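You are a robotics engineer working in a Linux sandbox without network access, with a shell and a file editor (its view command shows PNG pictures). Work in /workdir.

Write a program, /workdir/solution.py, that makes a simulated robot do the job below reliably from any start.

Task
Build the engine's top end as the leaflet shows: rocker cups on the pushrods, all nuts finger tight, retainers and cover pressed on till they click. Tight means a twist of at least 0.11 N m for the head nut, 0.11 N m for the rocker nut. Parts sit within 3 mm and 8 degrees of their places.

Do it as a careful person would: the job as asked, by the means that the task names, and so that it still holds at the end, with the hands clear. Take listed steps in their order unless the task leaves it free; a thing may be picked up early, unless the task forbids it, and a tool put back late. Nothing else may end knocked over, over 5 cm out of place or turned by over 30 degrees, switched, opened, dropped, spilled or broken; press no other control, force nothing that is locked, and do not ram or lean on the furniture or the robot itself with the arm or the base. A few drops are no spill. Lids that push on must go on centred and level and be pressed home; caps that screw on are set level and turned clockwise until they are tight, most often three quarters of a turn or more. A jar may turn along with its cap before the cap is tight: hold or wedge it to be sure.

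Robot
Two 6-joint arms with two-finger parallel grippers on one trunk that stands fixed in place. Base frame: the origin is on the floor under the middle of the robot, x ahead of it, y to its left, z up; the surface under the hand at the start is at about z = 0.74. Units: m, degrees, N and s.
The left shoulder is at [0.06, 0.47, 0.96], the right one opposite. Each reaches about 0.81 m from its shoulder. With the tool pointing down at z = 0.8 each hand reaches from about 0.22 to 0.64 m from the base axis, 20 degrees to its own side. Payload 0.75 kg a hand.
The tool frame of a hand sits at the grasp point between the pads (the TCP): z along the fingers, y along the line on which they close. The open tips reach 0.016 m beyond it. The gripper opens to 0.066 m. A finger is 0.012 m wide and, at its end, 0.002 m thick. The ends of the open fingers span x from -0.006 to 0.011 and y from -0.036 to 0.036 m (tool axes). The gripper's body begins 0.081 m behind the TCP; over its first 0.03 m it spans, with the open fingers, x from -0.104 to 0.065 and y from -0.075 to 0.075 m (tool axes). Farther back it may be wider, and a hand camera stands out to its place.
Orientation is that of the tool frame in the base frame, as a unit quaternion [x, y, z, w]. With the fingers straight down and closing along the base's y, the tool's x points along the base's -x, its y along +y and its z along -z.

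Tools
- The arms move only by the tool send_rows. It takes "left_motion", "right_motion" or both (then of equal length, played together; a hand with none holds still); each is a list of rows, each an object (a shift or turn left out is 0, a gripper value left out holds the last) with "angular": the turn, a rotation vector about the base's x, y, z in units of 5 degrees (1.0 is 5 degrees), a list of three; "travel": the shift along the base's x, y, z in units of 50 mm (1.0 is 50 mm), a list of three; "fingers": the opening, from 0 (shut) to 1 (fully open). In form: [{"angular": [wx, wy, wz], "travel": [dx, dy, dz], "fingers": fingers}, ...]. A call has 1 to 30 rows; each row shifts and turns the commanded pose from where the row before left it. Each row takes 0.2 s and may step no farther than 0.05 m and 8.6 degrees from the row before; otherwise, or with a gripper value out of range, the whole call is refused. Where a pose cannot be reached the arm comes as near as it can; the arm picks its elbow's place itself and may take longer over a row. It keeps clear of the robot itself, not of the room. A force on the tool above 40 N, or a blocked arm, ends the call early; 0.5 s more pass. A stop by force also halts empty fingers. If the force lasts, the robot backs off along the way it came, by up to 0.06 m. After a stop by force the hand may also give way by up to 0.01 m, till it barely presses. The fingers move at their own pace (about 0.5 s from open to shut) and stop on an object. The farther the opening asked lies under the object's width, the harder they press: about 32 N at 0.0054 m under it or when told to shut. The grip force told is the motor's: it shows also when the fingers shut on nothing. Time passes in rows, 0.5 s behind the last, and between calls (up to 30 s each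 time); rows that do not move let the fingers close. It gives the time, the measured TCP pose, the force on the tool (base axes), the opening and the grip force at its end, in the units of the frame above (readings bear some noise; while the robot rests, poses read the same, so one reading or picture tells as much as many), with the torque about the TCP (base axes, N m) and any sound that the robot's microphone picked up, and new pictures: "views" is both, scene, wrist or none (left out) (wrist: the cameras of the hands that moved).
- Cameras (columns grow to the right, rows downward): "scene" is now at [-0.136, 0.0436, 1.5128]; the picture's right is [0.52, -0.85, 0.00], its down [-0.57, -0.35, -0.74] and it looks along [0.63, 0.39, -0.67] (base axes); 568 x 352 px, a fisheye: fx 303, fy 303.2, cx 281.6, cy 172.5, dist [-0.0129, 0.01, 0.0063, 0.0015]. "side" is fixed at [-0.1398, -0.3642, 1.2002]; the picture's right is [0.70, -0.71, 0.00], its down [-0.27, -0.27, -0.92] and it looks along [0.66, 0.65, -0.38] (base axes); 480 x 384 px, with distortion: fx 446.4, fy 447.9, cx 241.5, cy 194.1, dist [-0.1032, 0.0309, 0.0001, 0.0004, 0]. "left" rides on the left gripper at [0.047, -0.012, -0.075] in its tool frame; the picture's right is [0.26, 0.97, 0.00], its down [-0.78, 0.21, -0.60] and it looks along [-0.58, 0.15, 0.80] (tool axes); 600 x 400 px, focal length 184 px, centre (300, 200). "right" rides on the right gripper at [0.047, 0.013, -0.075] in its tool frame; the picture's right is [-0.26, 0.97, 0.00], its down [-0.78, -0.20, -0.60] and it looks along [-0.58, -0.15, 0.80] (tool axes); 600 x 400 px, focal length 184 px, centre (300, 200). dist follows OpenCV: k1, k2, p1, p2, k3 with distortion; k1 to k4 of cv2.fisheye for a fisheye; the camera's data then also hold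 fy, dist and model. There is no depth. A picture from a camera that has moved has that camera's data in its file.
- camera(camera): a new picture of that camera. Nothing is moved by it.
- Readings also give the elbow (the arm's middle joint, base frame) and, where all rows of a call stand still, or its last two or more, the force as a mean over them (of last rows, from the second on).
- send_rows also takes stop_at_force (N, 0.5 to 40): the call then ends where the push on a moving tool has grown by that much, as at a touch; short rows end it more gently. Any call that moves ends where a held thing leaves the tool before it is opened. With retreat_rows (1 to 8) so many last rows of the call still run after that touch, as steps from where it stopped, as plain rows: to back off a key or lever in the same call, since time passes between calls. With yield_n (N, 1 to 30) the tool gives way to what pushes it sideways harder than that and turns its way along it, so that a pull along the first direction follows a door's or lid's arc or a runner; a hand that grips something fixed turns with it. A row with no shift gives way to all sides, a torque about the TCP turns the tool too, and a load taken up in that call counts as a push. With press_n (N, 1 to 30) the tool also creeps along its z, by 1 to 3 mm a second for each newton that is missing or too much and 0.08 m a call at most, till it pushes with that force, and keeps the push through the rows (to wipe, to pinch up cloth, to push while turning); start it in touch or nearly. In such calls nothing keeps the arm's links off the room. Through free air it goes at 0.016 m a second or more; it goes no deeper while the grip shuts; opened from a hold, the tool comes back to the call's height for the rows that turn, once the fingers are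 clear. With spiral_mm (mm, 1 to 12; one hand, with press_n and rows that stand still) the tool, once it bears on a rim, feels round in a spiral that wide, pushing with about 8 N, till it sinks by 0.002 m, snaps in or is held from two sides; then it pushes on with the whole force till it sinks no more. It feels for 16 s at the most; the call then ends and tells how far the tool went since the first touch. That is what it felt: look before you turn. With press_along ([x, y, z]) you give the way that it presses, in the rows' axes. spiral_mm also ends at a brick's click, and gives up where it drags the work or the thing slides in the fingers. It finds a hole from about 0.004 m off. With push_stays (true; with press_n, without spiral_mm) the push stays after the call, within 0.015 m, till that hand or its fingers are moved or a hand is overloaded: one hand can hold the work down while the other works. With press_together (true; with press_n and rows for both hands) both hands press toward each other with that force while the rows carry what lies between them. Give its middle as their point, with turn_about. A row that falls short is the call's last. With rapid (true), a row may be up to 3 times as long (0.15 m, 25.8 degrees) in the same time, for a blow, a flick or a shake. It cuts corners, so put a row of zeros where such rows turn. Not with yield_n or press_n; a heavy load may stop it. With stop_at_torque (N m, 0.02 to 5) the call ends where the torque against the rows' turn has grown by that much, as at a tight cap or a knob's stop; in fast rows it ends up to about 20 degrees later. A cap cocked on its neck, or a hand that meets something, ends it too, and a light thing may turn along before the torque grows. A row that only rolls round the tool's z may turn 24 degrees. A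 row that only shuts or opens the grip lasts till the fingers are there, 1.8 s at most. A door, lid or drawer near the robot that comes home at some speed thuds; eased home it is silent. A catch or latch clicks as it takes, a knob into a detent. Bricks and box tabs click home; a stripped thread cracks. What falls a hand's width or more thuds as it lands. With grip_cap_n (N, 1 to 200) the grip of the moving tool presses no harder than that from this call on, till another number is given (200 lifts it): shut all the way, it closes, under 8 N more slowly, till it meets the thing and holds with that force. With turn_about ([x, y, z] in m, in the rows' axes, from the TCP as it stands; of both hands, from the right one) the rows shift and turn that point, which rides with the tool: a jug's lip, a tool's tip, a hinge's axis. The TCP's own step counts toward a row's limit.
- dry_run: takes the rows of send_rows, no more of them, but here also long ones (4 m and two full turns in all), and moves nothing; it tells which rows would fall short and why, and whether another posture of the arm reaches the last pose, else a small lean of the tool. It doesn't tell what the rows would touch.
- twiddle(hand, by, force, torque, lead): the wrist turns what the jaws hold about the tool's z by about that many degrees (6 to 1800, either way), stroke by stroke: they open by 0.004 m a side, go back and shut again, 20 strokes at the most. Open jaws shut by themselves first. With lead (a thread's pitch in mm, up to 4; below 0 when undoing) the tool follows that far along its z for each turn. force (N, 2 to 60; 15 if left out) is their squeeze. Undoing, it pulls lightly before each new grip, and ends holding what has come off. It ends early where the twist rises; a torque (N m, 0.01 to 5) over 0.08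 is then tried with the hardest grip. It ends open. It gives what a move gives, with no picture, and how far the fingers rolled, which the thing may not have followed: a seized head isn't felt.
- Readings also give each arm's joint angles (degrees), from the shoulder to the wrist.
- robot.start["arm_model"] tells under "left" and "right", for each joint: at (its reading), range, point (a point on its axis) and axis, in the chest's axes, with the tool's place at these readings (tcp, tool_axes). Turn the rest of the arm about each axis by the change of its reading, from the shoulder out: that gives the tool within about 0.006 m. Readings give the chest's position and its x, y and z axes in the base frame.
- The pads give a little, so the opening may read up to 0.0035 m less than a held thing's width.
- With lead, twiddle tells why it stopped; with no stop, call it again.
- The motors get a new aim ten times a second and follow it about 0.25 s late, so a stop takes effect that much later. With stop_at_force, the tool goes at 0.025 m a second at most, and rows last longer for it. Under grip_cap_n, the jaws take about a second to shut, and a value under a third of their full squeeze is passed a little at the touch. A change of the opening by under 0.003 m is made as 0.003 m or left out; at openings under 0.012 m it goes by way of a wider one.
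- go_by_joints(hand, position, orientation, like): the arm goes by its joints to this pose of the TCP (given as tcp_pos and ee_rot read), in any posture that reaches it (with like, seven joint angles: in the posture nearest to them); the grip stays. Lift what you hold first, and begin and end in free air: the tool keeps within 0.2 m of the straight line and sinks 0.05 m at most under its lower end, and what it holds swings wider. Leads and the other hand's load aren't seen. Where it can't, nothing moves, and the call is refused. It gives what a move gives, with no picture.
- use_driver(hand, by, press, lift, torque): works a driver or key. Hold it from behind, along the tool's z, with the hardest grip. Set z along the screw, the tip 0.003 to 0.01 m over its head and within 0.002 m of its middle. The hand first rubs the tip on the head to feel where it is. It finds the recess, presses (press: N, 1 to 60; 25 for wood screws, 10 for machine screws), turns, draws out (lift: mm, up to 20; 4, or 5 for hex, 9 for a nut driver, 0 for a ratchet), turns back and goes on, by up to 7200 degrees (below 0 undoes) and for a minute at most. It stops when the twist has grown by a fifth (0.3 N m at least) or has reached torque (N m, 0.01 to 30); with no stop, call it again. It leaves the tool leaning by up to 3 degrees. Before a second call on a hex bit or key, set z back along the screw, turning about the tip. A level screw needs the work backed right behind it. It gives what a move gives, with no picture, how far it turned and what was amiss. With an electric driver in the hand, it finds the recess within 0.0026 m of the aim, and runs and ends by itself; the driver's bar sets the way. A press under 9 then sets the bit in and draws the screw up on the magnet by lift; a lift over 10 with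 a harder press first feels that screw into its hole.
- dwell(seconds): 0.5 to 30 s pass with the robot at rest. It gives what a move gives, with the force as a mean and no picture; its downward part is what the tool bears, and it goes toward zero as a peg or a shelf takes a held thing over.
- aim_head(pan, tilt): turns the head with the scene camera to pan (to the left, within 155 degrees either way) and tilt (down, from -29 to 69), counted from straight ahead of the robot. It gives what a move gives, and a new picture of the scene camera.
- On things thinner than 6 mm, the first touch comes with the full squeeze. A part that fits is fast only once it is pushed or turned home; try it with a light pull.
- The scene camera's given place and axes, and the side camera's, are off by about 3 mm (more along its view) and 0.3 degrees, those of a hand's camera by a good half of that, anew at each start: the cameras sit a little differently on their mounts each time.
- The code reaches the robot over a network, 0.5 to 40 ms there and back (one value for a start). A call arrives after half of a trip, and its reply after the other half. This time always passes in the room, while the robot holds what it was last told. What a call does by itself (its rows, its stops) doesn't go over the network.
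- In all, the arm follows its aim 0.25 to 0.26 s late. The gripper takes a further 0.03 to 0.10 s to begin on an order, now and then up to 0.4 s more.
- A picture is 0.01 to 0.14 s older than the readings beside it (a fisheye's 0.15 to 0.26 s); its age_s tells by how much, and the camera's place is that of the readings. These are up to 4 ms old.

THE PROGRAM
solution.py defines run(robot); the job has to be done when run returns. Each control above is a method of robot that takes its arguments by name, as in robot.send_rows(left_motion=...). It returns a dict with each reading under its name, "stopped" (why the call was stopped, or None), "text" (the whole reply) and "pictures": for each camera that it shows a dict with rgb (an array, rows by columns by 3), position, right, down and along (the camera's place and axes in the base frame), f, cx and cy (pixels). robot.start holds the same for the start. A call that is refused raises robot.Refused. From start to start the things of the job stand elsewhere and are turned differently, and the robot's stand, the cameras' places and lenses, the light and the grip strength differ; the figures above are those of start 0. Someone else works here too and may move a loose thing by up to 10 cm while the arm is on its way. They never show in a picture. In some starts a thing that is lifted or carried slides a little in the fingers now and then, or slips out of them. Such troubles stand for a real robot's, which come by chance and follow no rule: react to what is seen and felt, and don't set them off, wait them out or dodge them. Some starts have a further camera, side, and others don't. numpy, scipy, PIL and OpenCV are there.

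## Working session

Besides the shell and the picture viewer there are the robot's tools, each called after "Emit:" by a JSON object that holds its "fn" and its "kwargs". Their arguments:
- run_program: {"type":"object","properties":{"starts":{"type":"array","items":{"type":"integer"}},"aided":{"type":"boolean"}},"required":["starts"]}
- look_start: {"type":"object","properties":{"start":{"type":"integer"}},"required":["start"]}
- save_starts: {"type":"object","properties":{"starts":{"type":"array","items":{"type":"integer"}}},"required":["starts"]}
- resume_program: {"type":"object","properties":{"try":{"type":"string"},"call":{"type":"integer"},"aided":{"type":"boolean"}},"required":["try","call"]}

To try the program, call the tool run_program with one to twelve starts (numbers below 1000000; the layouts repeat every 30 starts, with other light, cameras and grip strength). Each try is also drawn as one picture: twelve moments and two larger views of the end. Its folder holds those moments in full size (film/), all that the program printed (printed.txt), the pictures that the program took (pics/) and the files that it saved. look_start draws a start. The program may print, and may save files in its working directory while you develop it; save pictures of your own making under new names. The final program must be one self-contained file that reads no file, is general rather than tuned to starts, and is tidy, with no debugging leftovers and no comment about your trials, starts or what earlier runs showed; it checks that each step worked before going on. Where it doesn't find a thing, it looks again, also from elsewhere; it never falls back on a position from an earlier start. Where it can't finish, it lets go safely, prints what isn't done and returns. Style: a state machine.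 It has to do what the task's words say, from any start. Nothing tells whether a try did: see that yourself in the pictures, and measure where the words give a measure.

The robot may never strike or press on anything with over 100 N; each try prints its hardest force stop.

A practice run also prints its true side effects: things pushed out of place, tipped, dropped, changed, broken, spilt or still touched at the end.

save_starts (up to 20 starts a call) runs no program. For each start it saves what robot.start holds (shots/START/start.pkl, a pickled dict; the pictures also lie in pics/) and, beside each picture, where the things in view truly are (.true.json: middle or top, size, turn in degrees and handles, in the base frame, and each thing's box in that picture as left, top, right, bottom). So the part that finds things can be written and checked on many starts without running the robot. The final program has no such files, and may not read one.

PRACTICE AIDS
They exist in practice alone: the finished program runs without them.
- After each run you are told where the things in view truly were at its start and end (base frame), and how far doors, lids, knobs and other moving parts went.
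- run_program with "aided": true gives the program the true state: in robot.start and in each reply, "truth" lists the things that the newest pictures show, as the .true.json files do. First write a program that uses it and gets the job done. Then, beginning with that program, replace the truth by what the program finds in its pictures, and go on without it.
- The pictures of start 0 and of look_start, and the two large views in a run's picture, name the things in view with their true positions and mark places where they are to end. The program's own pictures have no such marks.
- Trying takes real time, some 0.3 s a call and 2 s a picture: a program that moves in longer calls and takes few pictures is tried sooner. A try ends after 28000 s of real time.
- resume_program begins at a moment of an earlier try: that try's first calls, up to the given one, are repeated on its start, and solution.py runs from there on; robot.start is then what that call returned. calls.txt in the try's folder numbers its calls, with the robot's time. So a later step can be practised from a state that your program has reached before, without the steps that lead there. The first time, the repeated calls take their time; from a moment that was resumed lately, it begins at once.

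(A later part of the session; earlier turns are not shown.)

```bash
cd /workdir && cat src/g_find.py src/j_plan.py
```

```text
# ------------------------------------------------------------------ finding the big things from afar

WORK_AREA = np.mgrid[120:860:8.0, -350:950:8.0, TABLE:TABLE + 1].reshape(3, -1).T


def table_places(picture, camera, tints):
    """The places of the work area that lie within the outline of the table's top."""
    green = sample(tints["table"], picture.project(carry(inverse(camera), WORK_AREA))[:, None])[:, 0] > 0.6
    grid = green.reshape(len(np.unique(WORK_AREA[:, 0])), -1).astype(np.uint8)
    grid = cv2.morphologyEx(grid, cv2.MORPH_OPEN, np.ones((4, 4), np.uint8))
    if not grid.any():
        return WORK_AREA
    patches = cv2.connectedComponents(grid)[1]
    sizes = np.bincount(patches[patches > 0])
    grid = (sizes[patches] > sizes.max() / 12).astype(np.uint8)
    cv2.fillConvexPoly(grid, cv2.convexHull(cv2.findNonZero(grid)), 1)
    return WORK_AREA[cv2.erode(grid, np.ones((5, 5), np.uint8)).ravel() > 0]


def colour_peaks(picture, camera, tints, kind, places, count):
    """The places, out of a list, round which the picture shows the colours of a kind of thing."""
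    back, score = inverse(camera), np.zeros(len(places))
    for name, points, weight in kind.tints:
        where = picture.project(carry(back, places[:, None] + points + kind.rest * UP))
        score += weight * sample(tints[name] * picture.free, where).mean(1)
    peaks = []
    while len(peaks) < count and score.max() > 0.2:
        peaks.append((places[score.argmax()] + kind.rest * UP, score.max()))
        score[norm(places - places[score.argmax()], axis=1) < 45] = 0
    return peaks


def find_from_afar(picture, camera, tints, kind, shape, screens, places):
    """The pose of a big thing that stands somewhere on the table, and how well the picture bears it out."""
    back, best = inverse(camera), (None, 0.0)
    centred = Shape().add(shape, flat(*-kind.at[:2] * (kind is TRAY)))
    peaks = colour_peaks(picture, camera, tints, kind, places, 14)
    for rank, (place, score) in enumerate(peaks):
        if best[1] > 0.4 and (rank > 2 or score < 0.7 * peaks[0][1]):
            break
        size = np.ptp(shape.edges[:, :2], axis=0).max()
        yaws = np.arange(-120 * DEG, -60 * DEG, 0.03) if kind is LEAFLET else np.arange(0, kind.period, 14 / size)
        guesses = [flat(*place, yaw) for yaw in yaws]
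        for _, pose in picture.sweep(centred, camera, guesses, 150 if kind is LEAFLET else 0.1 * size + 12, 3 + size / 150)[:6]:
            fit = picture.fit(centred, back @ pose, slack((3, 3, 1), (0, 0, 3)), screens, 1)
            if fit.support > best[1]:
                pose = camera @ fit.pose @ flat(*-kind.at[:2] * (kind is TRAY))
                best = flat(*pose[:2, 3], TABLE + kind.rest, heading(pose)), fit.support
    return best


class Scene:
    """The hand's picture, cleared of all that the other things account for, in which a stray thing is looked for."""

    def __init__(self, world, picture, thing, around, table):
        self.kind, self.around, self.room = thing.kind, around, Room(world, [thing])
        self.camera, self.back = world.camera(), inverse(world.camera())
        picture, self.screens = copy.copy(picture), []
        picture.free = picture.free.copy()
        for other in world.things:
            skin = carry(self.back @ world.pose(other), other.kind.skin)
            if self.kind is GASKET and other.kind not in (TRAY, LEAFLET):    # it may lie on them, and its colour tells it apart
                continue
            if other.kind is TRAY and self.kind is not GASKET:
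                self.screens.append((other.shape, self.back @ world.pose(other)))
            elif other is not thing and other.kind is not STAND and skin[:, 2].max() > 10:
                picture.cover(skin[skin[:, 2] > 10], 2 + (other.kind is LEAFLET) * 4)
        self.picture = picture.without(self.screens, (Shape(), np.eye(4)))
        self.places = np.mgrid[-280:281:2.5, -280:281:2.5, 0:1].reshape(3, -1).T + around
        self.places[:, 2] = self.room.floor(self.places)
        seen = carry(self.back, self.places)
        on_table = cKDTree(table[:, :2]).query(self.places[:, :2], distance_upper_bound=7)[0] < 7
        self.in_view = (seen[:, 2] > 40) & (norm(seen, axis=1) < 450) & on_table
        self.stain = self.picture.stain(self.kind, seen[self.in_view & (self.places[:, 2] == TABLE)][::7])

    def spots(self, around, span, refuted):
        """The places within span round a place at which the thing's colour shows most."""
        places, side = self.places + min(self.kind.width, self.kind.height) / 2 * UP, math.isqrt(len(self.places))
        stain = sample(self.stain, self.picture.project(carry(self.back, places)).reshape(side, side, 2)) * self.in_view.reshape(side, side)
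        blur = (2 + self.kind.size / 6) / 2.5
        score = (cv2.GaussianBlur(stain, (0, 0), blur) - cv2.GaussianBlur(stain, (0, 0), 3 * blur)).ravel()
        away = norm((places - around)[:, :2], axis=1)
        score *= (away < span) / (1 + (away / 200) ** 2)
        for place in refuted:
            score[norm((places - place)[:, :2], axis=1) < 12] = 0
        spots, least = [], max(0.015, 0.25 * score.max())
        while len(spots) < 5 and score.max() > least:
            spots.append(places[score.argmax()])
            score[norm(places - spots[-1], axis=1) < 10 + self.kind.size / 2] = 0
        return spots

    def guesses(self, spot):
        """The poses in which the thing may rest near a spot, as far as they run with the picture's edges."""
        kind, found = self.kind, []
        for rest in kind.rests:
            period = (kind.period or 0.1) if lean(rest) < 0.1 else math.pi * (2 - kind.even)
            for level in set(self.room.floor(spot + disc(kind.size / 2, 0)).round()):
                if abs(level - spot[2]) < 40:
                    poses = [flat(*spot[:2], level, yaw) @ rest for yaw in np.arange(0, period, min(7 / kind.size, 0.35))]
                    found += self.picture.sweep(kind.shape, self.camera, poses, 6 + kind.size / 4, 1.2 + kind.size / 80)[:2]
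        return [pose for _, pose in sorted(found, key=lambda f: -f[0])[:12]]

    def sheets(self, span):
        """The poses, at any slant, in which the gasket has the outline of a patch of its colour."""
        rim, poses = np.array([(-62.0, 52, 0), (62, 52, 0), (62, -52, 0), (-62, -52, 0)]), []
        for corners in [corners for level in (0.4, 0.8) for corners in self.picture.quadrangles(self.stain > level)]:
            for first in range(4):
                _, turns, shifts, _ = cv2.solvePnPGeneric(rim, np.roll(corners, first, 0), np.eye(3), None, flags=cv2.SOLVEPNP_IPPE)
                poses += [self.camera @ frame(shift[:, 0], spin(turn[:, 0])) @ flat(z=-2) for turn, shift in zip(turns, shifts)]
        return [pose for pose in poses if lean(pose) < 80 * DEG and TABLE - 25 < pose[2, 3] < TABLE + 140 and norm((pose[:3, 3] - self.around)[:2]) < span]

    def weigh(self, guess, at_home=False):
        """The thing's pose near a guess, and how well the picture bears it out; at home it may stand in a hole."""
        kind, picture = self.kind, self.picture
        motions = slack(3, 4) if kind is GASKET else slack((1.5, 1.5, 0.7), (2, 2, 4), frame(kind.middle, guess[:3, :3].T))
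        fit = picture.fit(kind.shape, self.back @ guess, motions, self.screens, 2)
        whole = np.minimum(picture.outline(kind.shape, fit.pose, anywhere=True)[2], 4).sum()
        contrast = picture.stands_out(self.stain, carry(fit.pose, kind.skin))
        score = fit.support * min(1.0, fit.length / (0.6 * whole + 1)) * (0.5 + 0.7 * contrast)
        likely = contrast > 0.2 if kind is GASKET else 1.25 if at_home else self.room.bears(kind, self.camera @ fit.pose)
        return self.camera @ fit.pose, score * likely

    def find(self, span, home=None, refuted=(), other=None):
        """The likeliest pose of the thing within span, and its score; another scene that shows the place has a say in it."""
        scenes = [self] + [other] * bool(other)
        guesses = [guess for scene in scenes for spot in scene.spots(self.around, span, refuted) for guess in scene.guesses(spot)]
        if self.kind is GASKET:
            guesses += [guess for scene in scenes for guess in scene.sheets(span)]
        if home is not None and norm((home[:3, 3] - self.around)[:2]) < span:
            guesses.append(home)

        def judge(guess, at_home):
            poses, scores = zip(*[scene.weigh(guess, at_home) for scene in scenes])
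            return poses[np.argmax(np.multiply(scores, (1.3, 1)[:len(scores)]))], np.mean(scores) * (min(scores) > 0), at_home

        def evidence(found):
            return sum(scene.picture.fit(self.kind.shape, scene.back @ found[0], slack(1, 1), scene.screens, 0).evidence for scene in scenes)

        best = max([(None, 0.0, False)] + [judge(guess, guess is home) for guess in guesses], key=lambda found: found[1])
        if best[1] and self.kind is COVER:    # nearly a cube, it shows only by its knob which way it lies
            best = max([best] + [found for found in (judge(best[0] @ side, False) for side in COVER_SIDES) if found[1]], key=evidence)
        elif best[1] and self.kind.tints:    # a big thing looks much the same either way round
            best = max(best, judge(best[0] @ flat(yaw=math.pi), best[2]), key=lambda found: found[1])
        return best[:2]
# ------------------------------------------------------------------ choosing grips

SLANTS = ((0, 0), (9, 0), (18, 0), (18, 8), (9, 16), (0, 24))    # rakes and rolls with which a far rocker is reached


def grip_pose(kind, pose, axes, rake=0.0):
    """The tool's pose for taking a thing at pose; with rake, the thing lies that far off the middle of the fingers."""
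    tool = frame(carry(pose, kind.at) - axes @ (kind.pinch + (0, rake, 0)), axes)
    lowest = carry(tool, np.concatenate(both_sides(TIP_CORNERS, kind.width + 2 * abs(rake))))[:, 2].min()
    return raised(tool, max(pose[2, 3] + kind.low, TABLE - 0.8) - lowest)


def reach(world, tool):
    return norm(tool[:3, 3] - WRIST * tool[:3, 2] - world.chain.shoulder)


def lever(world, tool):
    """How far out the weight of the hand and its load acts on the shoulder."""
    return norm((tool[:3, 3] - 0.63 * WRIST * tool[:3, 2] - world.chain.shoulder)[:2])


def stance_cost(world, room, tool, opening, rise):
    """How awkward it is to come down by `rise` to this pose of the tool; None if it cannot be done."""
    if max(reach(world, tool), reach(world, raised(tool, rise))) > REACH + 8:
        return None
    q, above = world.solve(tool), world.solve(raised(tool, rise))
    if q is None or above is None or min(q[2], above[2]) < 30 * DEG or abs(q[4]) < 10 * DEG or max(abs(q[5]), abs(above[5])) > 160 * DEG:
        return None
    points, sizes = hand_points(opening)
    clear = [room.clearance(carry(raised(tool, height), points), sizes, 10) for height in (0, 6, 18)]
    if min(clear) < -1.5:
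        return None
    return (3 * max(0.0, 1 - min(clear)) + 0.4 * max(0.0, 7 - min(clear[1:])) + (q[5] / (80 * DEG)) ** 2
            + (q[3] / (50 * DEG)) ** 2 + max(0.0, 45 - q[2] / DEG) / 10 + max(0.0, q[4] / DEG - 105) / 5
            + 12 * world.shuns(tool))


class Grip:
    """A grip on a part that stands upright."""

    def __init__(self, kind, yaw, tilt, roll, rake):
        self.kind, self.yaw, self.tilt, self.roll, self.rake = kind, yaw, tilt, roll, rake
        self.spot = np.r_[kind.at[:2], min(kind.low + 5, kind.height)]    # the point of the part between the pads
        self.width = kind.width
        self.opening = min(OPEN, kind.width + kind.spare + 2 * abs(rake))
        self.depth = kind.height - kind.low    # how far the fingertips come down beside the part
        self.serves = True                     # the part can be fitted in this grip

    def tool(self, pose, above=0.0):
        """Round things are gripped at a yaw in the room, all others at a yaw of their own."""
        yaw = self.yaw + (heading(pose) if self.kind.closings else 0.0)
        return raised(grip_pose(self.kind, pose, pointing(yaw, self.tilt, self.roll), self.rake), above)


def choose_grip(world, room, thing, tilts, target):
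    """The handiest grip on a thing; if a target is given, the same grip must serve there too."""
    kind, pose = thing.kind, world.pose(thing)
    yaws = np.radians([c - 90 for c in kind.closings] if kind.closings else range(-180, 180, 12))
    best = (math.inf, None)
    for rake, roll in [(way * rake, way * roll) for rake, roll in SLANTS for way in (1, -1)][1:] if kind is ROCKER else SLANTS[:1]:
        for tilt in tilts:
            for yaw in yaws:
                cost = abs(tilt - kind.tilt) / 8 + abs(rake) / 3 + abs(roll) + 3 * bool(kind.pitch and tilt)
                grip = Grip(kind, yaw, tilt * DEG, roll * DEG, rake)
                stances = [grip.tool(pose)] + ([] if target is None else [target @ inverse(pose) @ grip.tool(pose)])
                for tool, opening in zip(stances, (grip.opening, kind.width + 8)):
                    more = stance_cost(world, room, tool, opening, kind.rise) if cost < best[0] else None
                    cost = math.inf if more is None else cost + more
                if cost < best[0]:
                    best = cost, grip
    return best[1]


class LandGrip:
    """A grip on the gasket, which may lie aslant, across one of the lands between its bore and its rim."""

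    def __init__(self, bearing, width, yaw, tilt, low):
        self.yaw, self.tilt, self.low = yaw, tilt, low
        self.spot = (0, -15, 2) + (27.5 + width / 2) * spin(bearing * UP)[:, 0]
        self.width, self.opening = width, width + GASKET.spare
        self.depth = GASKET.height - low
        self.serves = width == GASKET.width

    def tool(self, pose, above=0.0):
        axes, tips = pointing(self.yaw, self.tilt), np.concatenate(both_sides(TIP_CORNERS, self.width))
        tool = frame(self.spot - axes @ GASKET.pinch, axes)
        tool = pose @ raised(tool, self.low - carry(tool, tips)[:, 2].min())
        return frame(above * pose[:3, 2]) @ raised(tool, max(0.0, TABLE - 0.8 - carry(tool, tips)[:, 2].min()))


def choose_land_grip(world, room, pose, target):
    """The handiest grip on the gasket. Best is one that serves at the target too, with the fingertips well past its edges."""
    best, tilts = (math.inf, None), range(-48 * (lean(pose) > 20 * DEG), 52, 4)
    for low, (bearing, width), tilt, way in itertools.product((GASKET.low, -0.8), LANDS, tilts, (-90, 90)):
        grip = LandGrip(bearing * DEG, width, (bearing + way) * DEG, tilt * DEG, low)
        cost = abs(tilt) / 8 + GASKET.width - width + 8 * (low - GASKET.low)
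        stance = stance_cost(world, room, grip.tool(pose), grip.opening, GASKET.rise) if cost < best[0] else None
        if stance is not None:
            onward = 0.0 if target is None else stance_cost(world, room, grip.tool(target), width + 8, GASKET.rise)
            grip.serves = grip.serves and onward is not None
            best = min(best, (cost + stance + (onward if grip.serves else 15), grip), key=lambda pair: pair[0])
    return best[1]


class SideGrip:
    """A grip on a part that has fallen over; its yaw counts from the heading of the part's long axis."""

    def __init__(self, kind, yaw, tilt, roll, waist, floor, cramped):
        self.kind, self.yaw, self.tilt, self.roll, self.floor = kind, yaw, tilt, roll, floor
        self.spot = np.array([0.0, 0.0, waist])
        self.width = kind.height if abs(math.sin(yaw)) > 0.7 else kind.width
        self.opening = self.width + (5 if cramped else 11) + 10 * abs(math.sin(2 * yaw))
        self.depth = kind.width
        self.bite = 1 if kind is ROCKER else 2 if cramped else 5    # how far the fingertips reach beyond the spot
        # The hand leans over the part's top for the grip, and may lean the other way to stand the part up.
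        self.turn = -tilt * math.cos(yaw) + (40 if tilt > 0 else 48) * DEG
        self.serves = kind is PUSHROD and tilt < 0 and self.turn > 78 * DEG and 60 < waist < 75 and not roll

    def tool(self, pose, above=0.0):
        long = pose[:3, 1 if self.kind is ROCKER else 2]
        axes = spin(self.roll * long) @ pointing(math.atan2(long[1], long[0]) + self.yaw, self.tilt)
        tool = frame(carry(pose, self.spot) - axes @ (3.3, 0, TIP - self.bite), axes)
        lowest = carry(tool, np.concatenate(both_sides(TIP_CORNERS, self.width)))[:, 2].min()
        return raised(tool, above + max(0.0, self.floor - 0.5 - lowest))


def choose_side_grip(world, room, kind, pose, most=math.inf):
    """The cost of the handiest grip on a fallen part, and that grip; best is one in which the part can be stood up."""
    waists = {PUSHROD: (68, 82, 95), ROCKER: (7,)}.get(kind, [max(kind.height - 7, kind.height / 2)])
    options, best = [], (most, None)
    for yaw in (0, 180, 90, -90)[:4 if kind.size < 25 else 2]:
        for waist in waists if yaw % 180 == 0 else [kind.height / 2]:
            floor = room.floor(carry(pose, [(0, 0, waist)]))[0]
            for skew, roll, cramped in [(0, 0, False)] + [(skew, roll, True) for skew in (0, 20, -20) for roll in (0, 20, -20)]:
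                awkward = 6 * cramped + (abs(skew) + 2 * abs(roll)) / 7
                for tilt in range(-40, 49, 4 + 4 * bool(skew or roll)):
                    grip = SideGrip(kind, (yaw + skew) * DEG, tilt * DEG, roll * DEG, waist, floor, cramped)
                    stands = grip.serves if kind is PUSHROD else kind is not ROCKER and grip.turn > 92 * DEG - kind.topple
                    options.append((awkward + (22 - grip.turn / DEG / 4 if stands else 14 + abs(tilt) / 8 + yaw % 180 / 30), grip))
    for cost, grip in sorted(options, key=lambda option: option[0]):
        more = stance_cost(world, room, grip.tool(pose), grip.opening, 30) if cost < best[0] else None
        if more is not None and cost + more < best[0]:
            best = cost + more, grip
    return best if best[1] else (math.inf, None)


def open_spots(world, room, ground, radius):
    """Level places within easy reach, with as much room round them as may be."""
    places = np.c_[ground[:, :2], room.floor(ground)]
    places = places[np.ptp([room.floor(places + point) for point in disc(radius + 8, 0)], axis=0) < 1]
    others = np.concatenate([carry(inverse(back), kind.skin) for kind, back, _ in room.items])
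    free = np.array([norm((others[others[:, 2] > place[2] + 3] - place)[:, :2], axis=1).min() for place in places])
    score = np.minimum(free, 100) - 0.3 * abs(norm((places - world.chain.shoulder)[:, :2], axis=1) - 400)
    score[(free < radius + 12) | (places[:, 2] > TABLE + 12)] = -np.inf
    spots = []
    while len(spots) < 10 and score.max() > -np.inf:
        spots.append(places[score.argmax()])
        score[norm(places - spots[-1], axis=1) < 40] = -np.inf
    return spots


def choose_spot(world, thing, ground, opening):
    """The tool's pose for letting go of a held part so that it settles as nearly upright as may be, and its pose then."""
    kind, room, wrist = thing.kind, Room(world), -thing.pose[2, :3]
    stands = [stand.pose for stand in world.things if stand.kind is STAND and kind is GASKET]
    for pose in [stand @ flat(yaw=yaw * DEG) for stand in stands for yaw in (0, 180, 90, -90)]:
        tool = raised(pose, 1.5) @ inverse(thing.pose)
        if stance_cost(world, room, tool, opening, 25) is not None:
            return tool, pose
    spots, fingers = open_spots(world, room, ground, kind.size / 2), np.concatenate(both_sides(FINGER, opening))
    for rest in kind.rests:
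        lying, best = lean(rest) > 1, (math.inf, None, None)
        if lying and kind is not ROCKER:
            rest = rest @ flat(yaw=math.atan2(rest[2, 1], rest[2, 0]) - math.atan2(wrist[1], wrist[0]))
        for short, drop in [(kind.topple * share, drop) for drop in (0.5, 8, 16) for share in (0, 0.4, 0.7, 1)]:
            held = frame(axes=swing(rest[:3, :3] @ wrist, UP, short)) @ rest
            tool = held @ inverse(thing.pose)
            height = drop - min(carry(held, kind.skin)[:, 2].min(), carry(tool, fingers)[:, 2].min())
            for place in [flat(*spot, yaw * DEG) for spot in spots for yaw in range(0, 360, 30)] * bool(lean(tool) > 114 * DEG):
                cost = short / DEG / 3 + drop
                more = stance_cost(world, room, raised(place, height) @ tool, opening, 25) if cost < best[0] else None
                cost = math.inf if more is None else cost + more
                if lying and cost < best[0]:
                    cost += choose_side_grip(world, room, kind, place @ rest, min(best[0] - cost, 8 if kind is PUSHROD else 18))[0]
                if cost < best[0]:
                    best = cost, raised(place, height) @ tool, place @ rest
        if best[1] is not None:
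            return best[1:]
    raise Trouble(f"there is no room to set the {kind.name} down")
```

```bash
cd /workdir && cat src/k_work.py
```

```text
# ------------------------------------------------------------------ the work

TIGHT = 0.11        # N m
LIFTABLE = 435.0    # the longest lever at which the shoulder lifts the cylinder head
TRIES = 16


class Job:
    """One part and its seat, which is given in the frame of the thing that it goes on."""

    def __init__(self, thing, base, seat, gates, stop):
        self.thing, self.kind, self.base, self.seat = thing, thing.kind, base, seat
        self.gates = gates    # the heights over its seat at which the part meets a stud or a hole
        self.stop = stop      # the height to which the hand lowers it
        self.until = stop     # and where it lets go, if the hand cannot follow so far
        self.yaw = 0.0
        self.bias = (0, 0)    # how far beside its seat it is aimed
        self.home = None      # where it was laid out
        self.refuted = []     # spots that looked like it, and were something else
        self.felt = False     # whether the fingers have tried its seat for it
        self.fast = self.kind.plain
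        self.tries = 0
        self.idle = []        # the wrist's twist while the nut runs freely
        self.strokes = 0


def list_jobs(kit):
    block, head = kit[BLOCK][0], kit[CYLINDER_HEAD][0]
    steps = [(DOWEL, block, DOWEL_HOLES, -8.0, (8.0,), -1.5),
             (GASKET, block, [(0, 0)], 0.0, (STUD, 12.0), 4.5),
             (CYLINDER_HEAD, block, [(0, 0)], 2.0, (STUD - 2, 10.0), -3.0),
             (HEAD_NUT, block, STUDS, HEAD + 2, (STUD - HEAD - 2,), 7.2),
             (SPRING, head, VALVES, HEAD + 5.4, (32.1, 7.0), -1.0),
             (RETAINER, head, VALVES, HEAD + 27.8, (9.7,), 0.0),
             (PUSHROD, head, PUSHROD_HOLES, -37.5, (HEAD + 42.9, 39.5), -1.0),
             (ROCKER, head, ROCKER_STUDS, HEAD + 39.0, (18.9,), -1.0),
             (ROCKER_NUT, head, ROCKER_STUDS, HEAD + 51.5, (6.4,), 6.3),
             (COVER, head, [(0, 0)], HEAD, (68.0, 6.5), -1.0)]
    return [Job(thing, base, flat(x, y, z), gates, stop)
            for kind, base, places, z, gates, stop in steps for thing, (x, y) in zip(kit[kind], places)]


def likeliest(misses):
    """Where to aim next, after a part has landed on a rim at each of these offsets from its seat."""
    grid = np.mgrid[-2:2.1:0.2, -2:2.1:0.2].reshape(2, -1).T
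    odds = np.exp(-(grid ** 2).sum(1) / 0.8)
    for miss in misses:
        odds *= 1 - 0.7 * np.exp(-((grid - miss) ** 2).sum(1) / 0.8)
    return grid[odds.argmax()]


class Builder:
    """The state machine. Each state is a method that does one step, checks it, and names the next state."""

    def __init__(self, robot):
        self.robot = robot
        self.hand = Hand(robot)
        self.arm, self.world = self.hand.arm, self.hand.world
        self.scout = Scout(robot, self.hand)
        self.block = self.tray = None
        self.jobs, self.job, self.grip = [], None, None
        self.clicks = 0    # heard before the present part was taken up
        self.state = "survey"

    def step(self):
        ending = self.state in ("give_up", "finish", "report")
        try:
            self.state = getattr(self, self.state)()
            if not ending and self.job and self.job.tries > TRIES:
                self.state = "give_up"
        except (Trouble, self.robot.Refused, ValueError) as trouble:
            print(f"{self.state}: {trouble}")
            if ending or self.job is None:
                self.state = "report"
            else:
                self.job.tries += 1
                self.state = "recover" if self.job.tries < 2 * TRIES else "give_up"

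    # what the states share

    def seat(self):
        return self.world.pose(self.job.base) @ self.job.seat

    def offset(self):
        """The part's pose, seen from its seat."""
        return inverse(self.seat()) @ self.world.pose(self.job.thing)

    def height(self):
        return self.offset()[2, 3]

    def aside(self):
        return norm(self.offset()[:2, 3])

    def aim(self, height):
        """The tool's pose that holds the part at this height over its seat."""
        return self.seat() @ flat(*self.job.bias, height, self.job.yaw) @ inverse(self.job.thing.pose)

    def is_threaded(self):
        """Whether the part sits on its stud or in its hole, however far down."""
        return self.aside() < 3.5 and self.height() < self.job.gates[0] + 1.5 and lean(self.offset()) < 12 * DEG

    def is_home(self):
        turn = abs(heading(self.offset())) if self.job.kind.keyed else 0.0
        placed = self.aside() < 2.5 and self.height() < 2.8 and lean(self.offset()) < 7 * DEG and turn < 4.5 * DEG
        return placed and is_seen(self.job.thing)

    def move_part(self, height, free=False):
        self.hand.line(self.aim(height), 3.0, self.job.thing.pose[:3, 3], look=True, free=free)

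    def line_up(self, height, within, free=True):
        self.hand.home_in(lambda: self.aim(height), within, 2.0, 5, point=self.job.thing.pose[:3, 3], free=free)

    def sink(self, goal, stride=12.0):
        """Lowers the part in strides; tells whether it got near the goal."""
        while True:
            start = self.height()
            self.move_part(max(goal, start - stride))
            if self.height() < goal + 2.5:
                return True
            if self.height() > start - 1.3:
                return False

    def feel(self):
        """Lets the part find its way off a rim."""
        self.arm.spiral()
        self.shaken()
        self.hand.look()

    def shaken(self, share=1.0):
        """The block stands loose, and may shift when it is pushed."""
        self.world.loosen(self.block, share * slack((0.5, 0.5, 0.02), (0.01, 0.01, 0.3)))

    def shut(self):
        kind = self.job.kind
        self.hand.fingers(0, grip_cap_n=kind.force)
        self.hand.grip_gap = self.arm.gap
        if not -3.6 - 3 * (not self.grip.serves and kind is ROCKER) < self.arm.gap - self.grip.width < 2.4:
            self.world.shunned.append(self.world.tool())
            self.job.refuted += [carry(self.world.pose(self.job.thing), kind.middle)] * (self.arm.gap < 2)
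            self.job.thing.least = SEEN
            raise Trouble(f"the fingers missed the {kind.name}")

    def plan_grip(self, give=0.0):
        job, world, thing, kind = self.job, self.world, self.job.thing, self.job.kind
        if kind is COVER and abs(heading(self.offset())) > 90 * DEG:
            world.take_as_turned(thing, flat(yaw=math.pi))
        pose, threaded, room = world.pose(thing), self.is_threaded(), Room(world, [thing], give)
        target = raised(self.seat(), max(job.stop, 0)) if kind.keyed and not threaded else None
        if kind is GASKET:
            return choose_land_grip(world, room, pose, target)
        if lean(pose) < 40 * DEG:
            return choose_grip(world, room, thing, [0] if kind.pitch and threaded else range(0, 52, 4), target)
        ends = [choose_side_grip(world, room, kind, end) for end in [pose] + [pose @ kind.over_end] * kind.even]
        if ends[-1][0] < ends[0][0]:
            world.take_as_turned(thing, kind.over_end)
        return min(ends, key=lambda end: end[0])[1]

    def set_down(self):
        """Lets go of the part in the open, and returns the pose in which it should settle there."""
        hand, world, thing, opening = self.hand, self.world, self.job.thing, min(OPEN, self.arm.gap + 7)
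        tool, pose = choose_spot(world, thing, self.scout.ground, opening)
        hand.travel(raised(tool, 25))
        hand.home_in(lambda: tool, 4.0, 1.2, 3, 4.0, free=False)
        world.lay(thing, pose)
        if thing.kind.weight:
            hand.bear(0.0)
            self.arm.relax()
        hand.fingers(opening)
        tool = world.tool()
        back = -tool[:3, 2] * (1, 1, abs(tool[2, 1]) < 0.5)    # a finger that lies over the part tips it back as it leaves
        hand.line(frame(tool[:3, 3] + 18 * unit(back), tool[:3, :3]), 3.0, free=False)
        self.withdraw()
        return pose

    def pull_out(self):
        rise = self.job.gates[0] + 12 - self.height() if self.aside() < 15 else 15.0
        self.hand.line(self.hand.drawn_in(raised(self.world.tool(), max(rise, 3.0))), 5.0, look=True, free=False)

    def view_seat(self):
        self.hand.view(self.job.thing, stances_round(self.seat()[:3, 3] + self.job.kind.height * UP, (0, 30), (45, 70), (0, 15)))

    def withdraw(self, spare=22.0):
        """Draws the open fingers up till they are over the part."""
        world, thing = self.world, self.job.thing
        top = carry(world.pose(thing), thing.kind.skin)[:, 2].max()
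        rise = np.clip(top + spare - carry(world.tool(), (0, 0, TIP))[2], 5, 90)
        self.hand.line(self.hand.drawn_in(raised(world.tool(), rise)), 6.0, look=True, free=False)

    # the states

    def survey(self):
        self.scout.clear_view()
        kit = self.scout.find_kit()
        self.scout.gauge_arm(kit)
        self.block, self.tray = kit[BLOCK][0], kit[TRAY][0]
        self.scout.tell_way_round(self.block)
        self.jobs = list_jobs(kit)
        return "next"

    def next(self):
        if not self.jobs:
            return "finish"
        self.job, self.world.shunned = self.jobs[0], []
        thing = self.job.thing
        if not thing.watched:
            thing.watched = True
            self.world.loosen(thing, slack((0.7, 0.7, 0.1), (0.2, 0.2, 1)))
        self.job.home = self.world.pose(thing)
        return "approach"

    def approach(self):
        """Brings the open fingers over the part, and makes sure that it is there."""
        hand, world, thing, kind = self.hand, self.world, self.job.thing, self.job.kind
        grip = self.plan_grip() or self.plan_grip(give=4.0)
        if grip is None:
            print(f"approach: there is no way to grip the {kind.name} as it seems to lie")
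            self.job.refuted.append(carry(world.pose(thing), kind.middle))
            return "search"
        self.grip, planned = grip, world.pose(thing)
        hand.travel(self.grip.tool(planned, self.grip.depth + 30), self.grip.opening)
        if kind in (GASKET, CYLINDER_HEAD) and not self.is_threaded():
            self.scout.tell_way_round(thing)
        if not is_seen(thing):
            return "search"
        change = difference(world.pose(thing), planned)
        if norm(change[:3]) > 12 or kind.closings and norm(change[3:]) > 12 * DEG:
            self.job.tries += 1
            return "approach"
        return "grasp"

    def search(self):
        """The part has been moved, or has fallen; it may have fallen into its place."""
        job, world, thing = self.job, self.world, self.job.thing
        job.tries += 1
        around, thing.least = world.pose(thing)[:3, 3], SEEN
        if self.aside() < 40 and job.kind is not GASKET:    # the bare deck has the gasket's outline
            world.put(thing, job.base, job.seat @ flat(yaw=job.yaw), slack((0.7, 0.7, 1.5), (1, 1, 4)))
            self.view_seat()
            if job.fast and self.is_home():
                return "check"
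            if (thing.support or 0.0) > (SEEN if job.felt else FAINT):    # steel on steel shows faintly; the fingers will tell
                thing.least, job.felt = FAINT, True
                return "approach"
        else:
            around = (around + job.home[:3, 3]) / 2
        world.lay(thing, job.home)
        self.scout.find_again(thing, around, job.home, job.refuted)
        return "approach"

    def grasp(self):
        job, hand, world, thing, kind, grip = self.job, self.hand, self.world, self.job.thing, self.job.kind, self.grip
        hand.home_in(lambda: grip.tool(world.pose(thing), grip.depth + 5), 2.2, 3.0, 3, 8.0)
        if is_missing(thing):
            self.withdraw(40)
            return "search"
        hand.home_in(lambda: grip.tool(world.pose(thing)), 1.6, 1.3, 3, 4.0, free=False)
        threaded = self.is_threaded()
        if kind.pitch and threaded:
            return "screw"
        self.shut()
        if norm(difference(world.pose(thing), job.home)[:3]) < 8:
            job.home = world.pose(thing)
        world.pinch(thing, grip.spot)
        self.clicks, job.until = self.arm.clicks, job.stop
        if threaded:
            job.yaw = heading(self.offset()) if not kind.period else 0.0
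            return "insert"
        thing.least = SEEN
        return "lift"

    def lift(self):
        job, hand, world = self.job, self.hand, self.world
        if job.kind.weight:
            self.slide_nearer(LIFTABLE - 20 * job.tries)
        start = world.tool()
        hand.bear(job.kind.weight)
        hand.line(raised(start, job.kind.rise), 5.0, look=True, free=False)
        world.loosen(self.tray, slack((0.2, 0.2, 0.01), (0.01, 0.01, 0.05)))
        if world.tool()[2, 3] < start[2, 3] + job.kind.rise / 2:
            hand.bear(0.0)
            hand.line(start, 5.0, look=True, free=False)
            job.tries += 1
            return "lift"
        if job.kind is GASKET and job.home[2, 3] < TABLE + 30 and not any(t.kind is STAND for t in world.things):
            world.add(STAND, job.home)
        return "carry" if self.grip.serves else "regrip"

    def regrip(self):
        """Sets the part down to take it anew; one that has fallen over is stood up on the way."""
        job = self.job
        job.tries += 1
        return "approach" if self.scout.look_close(job.thing, self.set_down()) else "search"

    def slide_nearer(self, limit):
        """The shoulder cannot lift the cylinder head from far out, so it is first slid inward over the table."""
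        hand, world = self.hand, self.world
        room, (points, sizes) = Room(world), hand.body([self.arm.gap])
        for _ in range(3):
            start = world.tool()
            best, inward = (lever(world, start) - 5, None), unit((world.chain.shoulder - start[:3, 3]) * (1, 1, 0))
            if best[0] < limit - 5:
                return
            for bearing in np.radians(range(-75, 76, 15)):
                for distance in range(6, 130, 6):
                    tool = frame(start[:3, 3] + distance * spin(bearing * UP) @ inward, start[:3, :3])
                    q = world.solve(tool, self.arm.q)
                    if q is None or abs(q[4]) < 7 * DEG or room.clearance(carry(raised(tool, 8), points), sizes) < 4:
                        break
                    cost = max(lever(world, tool), limit - 12) + 0.03 * distance
                    best = min(best, (cost, tool), key=lambda pair: pair[0])
            if best[1] is None:
                return
            hand.line(best[1], 4.0, look=True, free=False)

    def choose_yaw(self):
        """The handiest way round to bring the part down to where it is let go; None if the hand does not fit there."""
        job, world, kind = self.job, self.world, self.job.kind
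        room, best = Room(world), (math.inf, None)
        for job.yaw in [0.0] if kind.keyed else np.radians(range(0, 360, 10)):
            cost = stance_cost(world, room, self.aim(max(job.until, 0)), kind.width + 8, job.gates[0] + 10 - max(job.until, 0))
            bends = [world.wrist_bend(self.aim(height)) for height in (job.until, job.gates[0] + 22)]
            if cost is not None and not kind.keyed:
                cost += max(0.0, 25 - min(bends) / DEG)
            if cost is not None and kind is PUSHROD:
                back = inverse(world.pose(job.base))
                eye = (back @ self.aim(job.gates[0] + 15) @ world.mount)[:3, 3]
                cost += 3 * job.base.shape.hides(eye, carry(job.seat, [(0, 0, job.gates[0] + 15)]), 2.0)[0]
            if cost is not None and cost < best[0]:
                best = cost, job.yaw
        return best[1]

    def carry(self):
        job, hand, world, kind = self.job, self.hand, self.world, self.job.kind
        job.bias, job.felt, job.fast = (0, 0), False, kind.plain
        for job.until in [job.stop] + [job.gates[0] - 28] * (kind is PUSHROD):
            yaw = self.choose_yaw()
            if yaw is not None:
                break
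        else:
            return "regrip"
        job.yaw = yaw
        if kind is CYLINDER_HEAD:
            hover = self.aim(job.gates[0] + 22)
            beside = [frame(hover[:3, 3] + distance * spin(bearing * UP)[:, 0], hover[:3, :3])
                      for distance in (110, 150) for bearing in np.radians(range(0, 360, 20))]
            hand.view(job.base, [tool for tool in beside if lever(world, tool) < LIFTABLE and abs(world.wrist_bend(tool)) > 10 * DEG])
        hand.travel(self.aim(job.gates[0] + 22))
        if is_missing(job.base):
            raise Trouble(f"the {job.base.kind.name} is not where it was")
        return "start_nut" if kind.pitch else "insert"

    def insert(self):
        job = self.job
        for gate in job.gates:
            if job.kind is PUSHROD and self.height() > job.gates[0] - 2.5:
                self.feed_rod(gate)
                break
            if job.until < gate < self.height() + 2.5:
                self.pass_gate(gate, gate == job.gates[0])
        near = max(job.until, 0) + (4.5 if job.kind.clicks else 3)
        if not self.sink(job.until) and self.height() > near and job.kind is not PUSHROD:
            self.feel()
            if self.height() > near:
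                raise Trouble(f"the {job.kind.name} does not go home")
        return "press" if job.kind.clicks else "release"

    def pass_gate(self, gate, first):
        """Gets the part over the tip of a stud, or into the mouth of a hole. A hard push on the rim would swing it
        round between the pads, so it is rather lifted and aimed anew."""
        job, misses = self.job, []
        within = 2.5 if first and job.kind is COVER else 0.6
        if not first and self.height() > gate + 5:
            self.sink(gate + 3)
        for attempt in range(8):
            if first or attempt or self.aside() > 1.0:
                self.line_up(gate + 3, within, first)
            misses.append(self.offset()[:2, 3])
            if self.sink(max(gate - 6, job.stop), 8.0 if job.kind.tints else 4.0) or self.height() < gate - 3:
                return
            if attempt % 4 == 3:
                self.feel()
                if self.height() < gate - 3:
                    return
            if lean(self.offset()) > 10 * DEG:
                raise Trouble(f"the {job.kind.name} has swung round in the fingers")
            job.bias = likeliest(misses)
        raise Trouble(f"the {job.kind.name} does not go on")

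    def feed_rod(self, gate):
        """A pushrod that is pushed beside its hole skids off, so it goes down by steps that hardly press."""
        stalls = 0
        for _ in range(6):
            if self.height() < gate + 15:
                self.move_part(gate + 22)
            self.world.sight_rod(self.hand.picture, self.job.thing, may_slide=stalls < 2)
            self.line_up(gate + 9, 1.5)
            self.line_up(gate + 4, 0.8)
            stalls = 2 * (self.height() > gate + 6.5)
            while stalls < 2 and self.aside() < (1.6 if self.height() > gate - 2 else 3.0):
                start = self.height()
                self.move_part(start - (3.5 if start > gate - 7 else 7.0))
                stalls = stalls + 1 if self.height() > start - 1.3 else 0
                if self.height() < gate - 12:
                    return
            if stalls == 2:
                self.world.touched_down(self.job.thing, 0.8 * (self.height() - gate - 0.5))
        raise Trouble("the pushrod does not find its hole")

    def start_nut(self):
        """Sets a nut on the tip of its stud."""
        job = self.job
        self.move_part(job.gates[0] + 8, free=True)
        for _ in range(6):
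            self.line_up(job.gates[0] + 2.2, 0.6)
            self.move_part(job.stop - 2.0)
            if self.height() > job.stop + 1.0:
                self.move_part(job.stop - 3.0)
            if self.aside() < 0.85 and self.height() < job.stop + 1.2:
                upright = lean(inverse(self.seat()) @ self.world.tool() @ frame(axes=pointing(0))) < 3.5 * DEG
                return "screw" if upright and abs(job.thing.pose[0, 3]) < 2.5 else "release"
        raise Trouble(f"the {job.kind.name} does not sit on its stud")

    def over_nut(self):
        """The upright pose of the tool, nearest to the present one, that grips the nut by two flats."""
        pose, yaw = self.world.pose(self.job.thing), facing(self.world.tool())
        return grip_pose(self.job.kind, pose, pointing(yaw + wrap(heading(pose) - yaw, 60 * DEG)))

    def take_nut(self):
        if not self.hand.held:
            miss = difference(self.world.tool(), self.over_nut())
            if norm(miss[:2]) > 1.0 or abs(miss[2]) > 1.5 or norm(miss[3:5]) > 2 * DEG or abs(miss[5]) > 7 * DEG:
                self.hand.home_in(self.over_nut, 1.0, 1.5, 3, free=False)
            self.shut()

    def leave_nut(self, height):
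        job = self.job
        pose = job.seat @ flat(z=max(height, 0.0), yaw=facing(self.world.tool()) - heading(self.seat()))
        self.world.put(job.thing, job.base, pose, slack((0.15, 0.15, 0.8), (0.3, 0.3, 14)))
        self.shaken(0.4)

    def roll_limit(self, way):
        """How far the last joint can turn one way before the hand's body meets something."""
        room, q = Room(self.world), self.arm.q.copy()
        while way * q[5] < 150 * DEG and room.clearance(carry(self.world.tool(q + way * np.eye(6)[5] * 0.2), BODY)) > 12:
            q[5] += way * 5 * DEG
        return q[5]

    def screw(self):
        """One stroke: the fingers roll the nut on, let go of it and roll back."""
        job, arm, kind = self.job, self.arm, self.job.kind
        self.take_nut()
        height, first, high = min(self.height(), job.stop), arm.q[5], self.roll_limit(1)
        free = arm.roll(self.roll_limit(-1), kind.pitch, stop_at_torque=0.08)
        job.idle += [arm.twist()] * free
        self.hand.note(False)
        self.leave_nut(height - kind.pitch * (first - arm.q[5]) / (2 * math.pi))
        arm.roll(high - (high - arm.aim[5]) % (60 * DEG), opening=kind.width + 9, look=True)
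        self.hand.note(True)
        job.strokes += 1
        if not free and self.height() < 2.0:
            return "tighten"
        if job.strokes % 14 == 0:
            raise Trouble(f"the {kind.name} does not run down")
        return "screw"

    def tighten(self):
        """Turns the nut on by small steps, till the wrist feels well over the twist asked for or the pads give way."""
        job, arm = self.job, self.arm
        self.take_nut()
        idle, gap, twists, best = max(np.median(job.idle or [0.04]), 0.0), arm.gap, [0.0], 0.0
        while len(twists) < 32 and best < 1.6 * TIGHT and arm.gap < gap + 0.7:
            arm.roll(arm.aim[5] - 2.5 * DEG)
            twists.append(arm.twist() - idle)
            best = np.mean(twists[-2:])
        job.fast = best > 1.25 * TIGHT
        self.hand.note(False)
        self.leave_nut(0.0)
        self.hand.fingers(job.kind.width + 9, look=not job.fast)
        if not job.fast:
            job.tries += 1
            return "screw"
        self.withdraw()
        return "check"

    def press(self):
        if self.arm.clicks == self.clicks:
            self.arm.press(32)
        self.job.fast = self.job.fast or self.arm.clicks > self.clicks
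        self.shaken()
        self.hand.note(False)
        return "release"

    def release(self):
        job, hand = self.job, self.hand
        self.world.hand_over(job.thing, job.base)
        self.world.loosen(job.thing, slack((0.7, 0.7, 3.0 if job.kind is GASKET else 1.2), 0.7 if job.kind.tints else 2))
        if job.kind.weight:
            hand.bear(0.0)
            self.arm.relax()
        self.shaken()
        hand.fingers(min(OPEN, self.grip.width + 9))
        self.withdraw()
        return "check"

    def check(self):
        """Looks whether the part has stayed in its place."""
        job, world, thing, kind = self.job, self.world, self.job.thing, self.job.kind
        for again in (False, True):
            if again and not is_seen(thing):
                self.view_seat()
            if job.fast and not self.is_home():
                seat = self.seat() @ flat(yaw=0.0 if kind.keyed else heading(self.offset()))
                world.reconsider(self.hand.picture, thing, seat, slack((0.4, 0.4, 0.8), (1, 1, 2)), -0.08)
        if not is_seen(thing):
            return "search"
        if job.fast and self.is_home():
            if kind is CYLINDER_HEAD:
                world.put(thing, job.base, job.seat, slack((0.4, 0.4, 0.4), (0.1, 0.1, 0.3)))
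            else:
                world.put(thing, job.base, job.seat @ flat(yaw=heading(self.offset())), slack(0.1, 0.1))
                thing.watched = False
            self.jobs.pop(0)
            return "next"
        if kind.pitch and not job.fast and self.is_threaded():
            job.tries += 1
            return "approach"
        raise Trouble(f"the {kind.name} is not home")

    def recover(self):
        """Gets the hand back into free air, with the part or without it."""
        job, hand, world, thing = self.job, self.hand, self.world, self.job.thing
        self.arm.relax()
        hand.note(False)
        if hand.has_lost_hold():
            world.hand_over(thing, None)
            world.loosen(thing, slack(3, 5))
            hand.bear(0.0)
            hand.fingers(self.grip.opening)
            self.withdraw()
            return "search"
        if hand.held:
            self.pull_out()
            if is_missing(job.base):
                return "find_block"
            return "regrip" if not self.grip.serves or job.tries % 3 == 0 and not job.kind.tints else "carry"
        hand.fingers(min(OPEN, job.kind.width + job.kind.spare))
        self.withdraw()
        return "search" if job.kind is GASKET else "approach"    # a touch is enough to shift the gasket

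    def find_block(self):
        """The block is not where it was."""
        self.scout.find_anew(self.block)
        return "carry"

    def give_up(self):
        """Sets down what the hand holds, or leaves it where it is guided."""
        if self.hand.held and self.is_threaded():
            self.release()
        elif self.hand.held and not self.hand.has_lost_hold():
            self.arm.relax()
            self.hand.note(False)
            self.pull_out()
            self.set_down()
        return "finish"

    def finish(self):
        self.hand.travel(LOOKOUT, look=False)
        return "report"

    def report(self):
        if self.job is None:
            print("Not done: nothing has been fitted.")
        elif self.jobs:
            print("Not done:", ", ".join(job.kind.name for job in self.jobs))
        else:
            print("The top end is built.")
        return None


def run(robot):
    builder = Builder(robot)
    while builder.state:
        builder.step()
```

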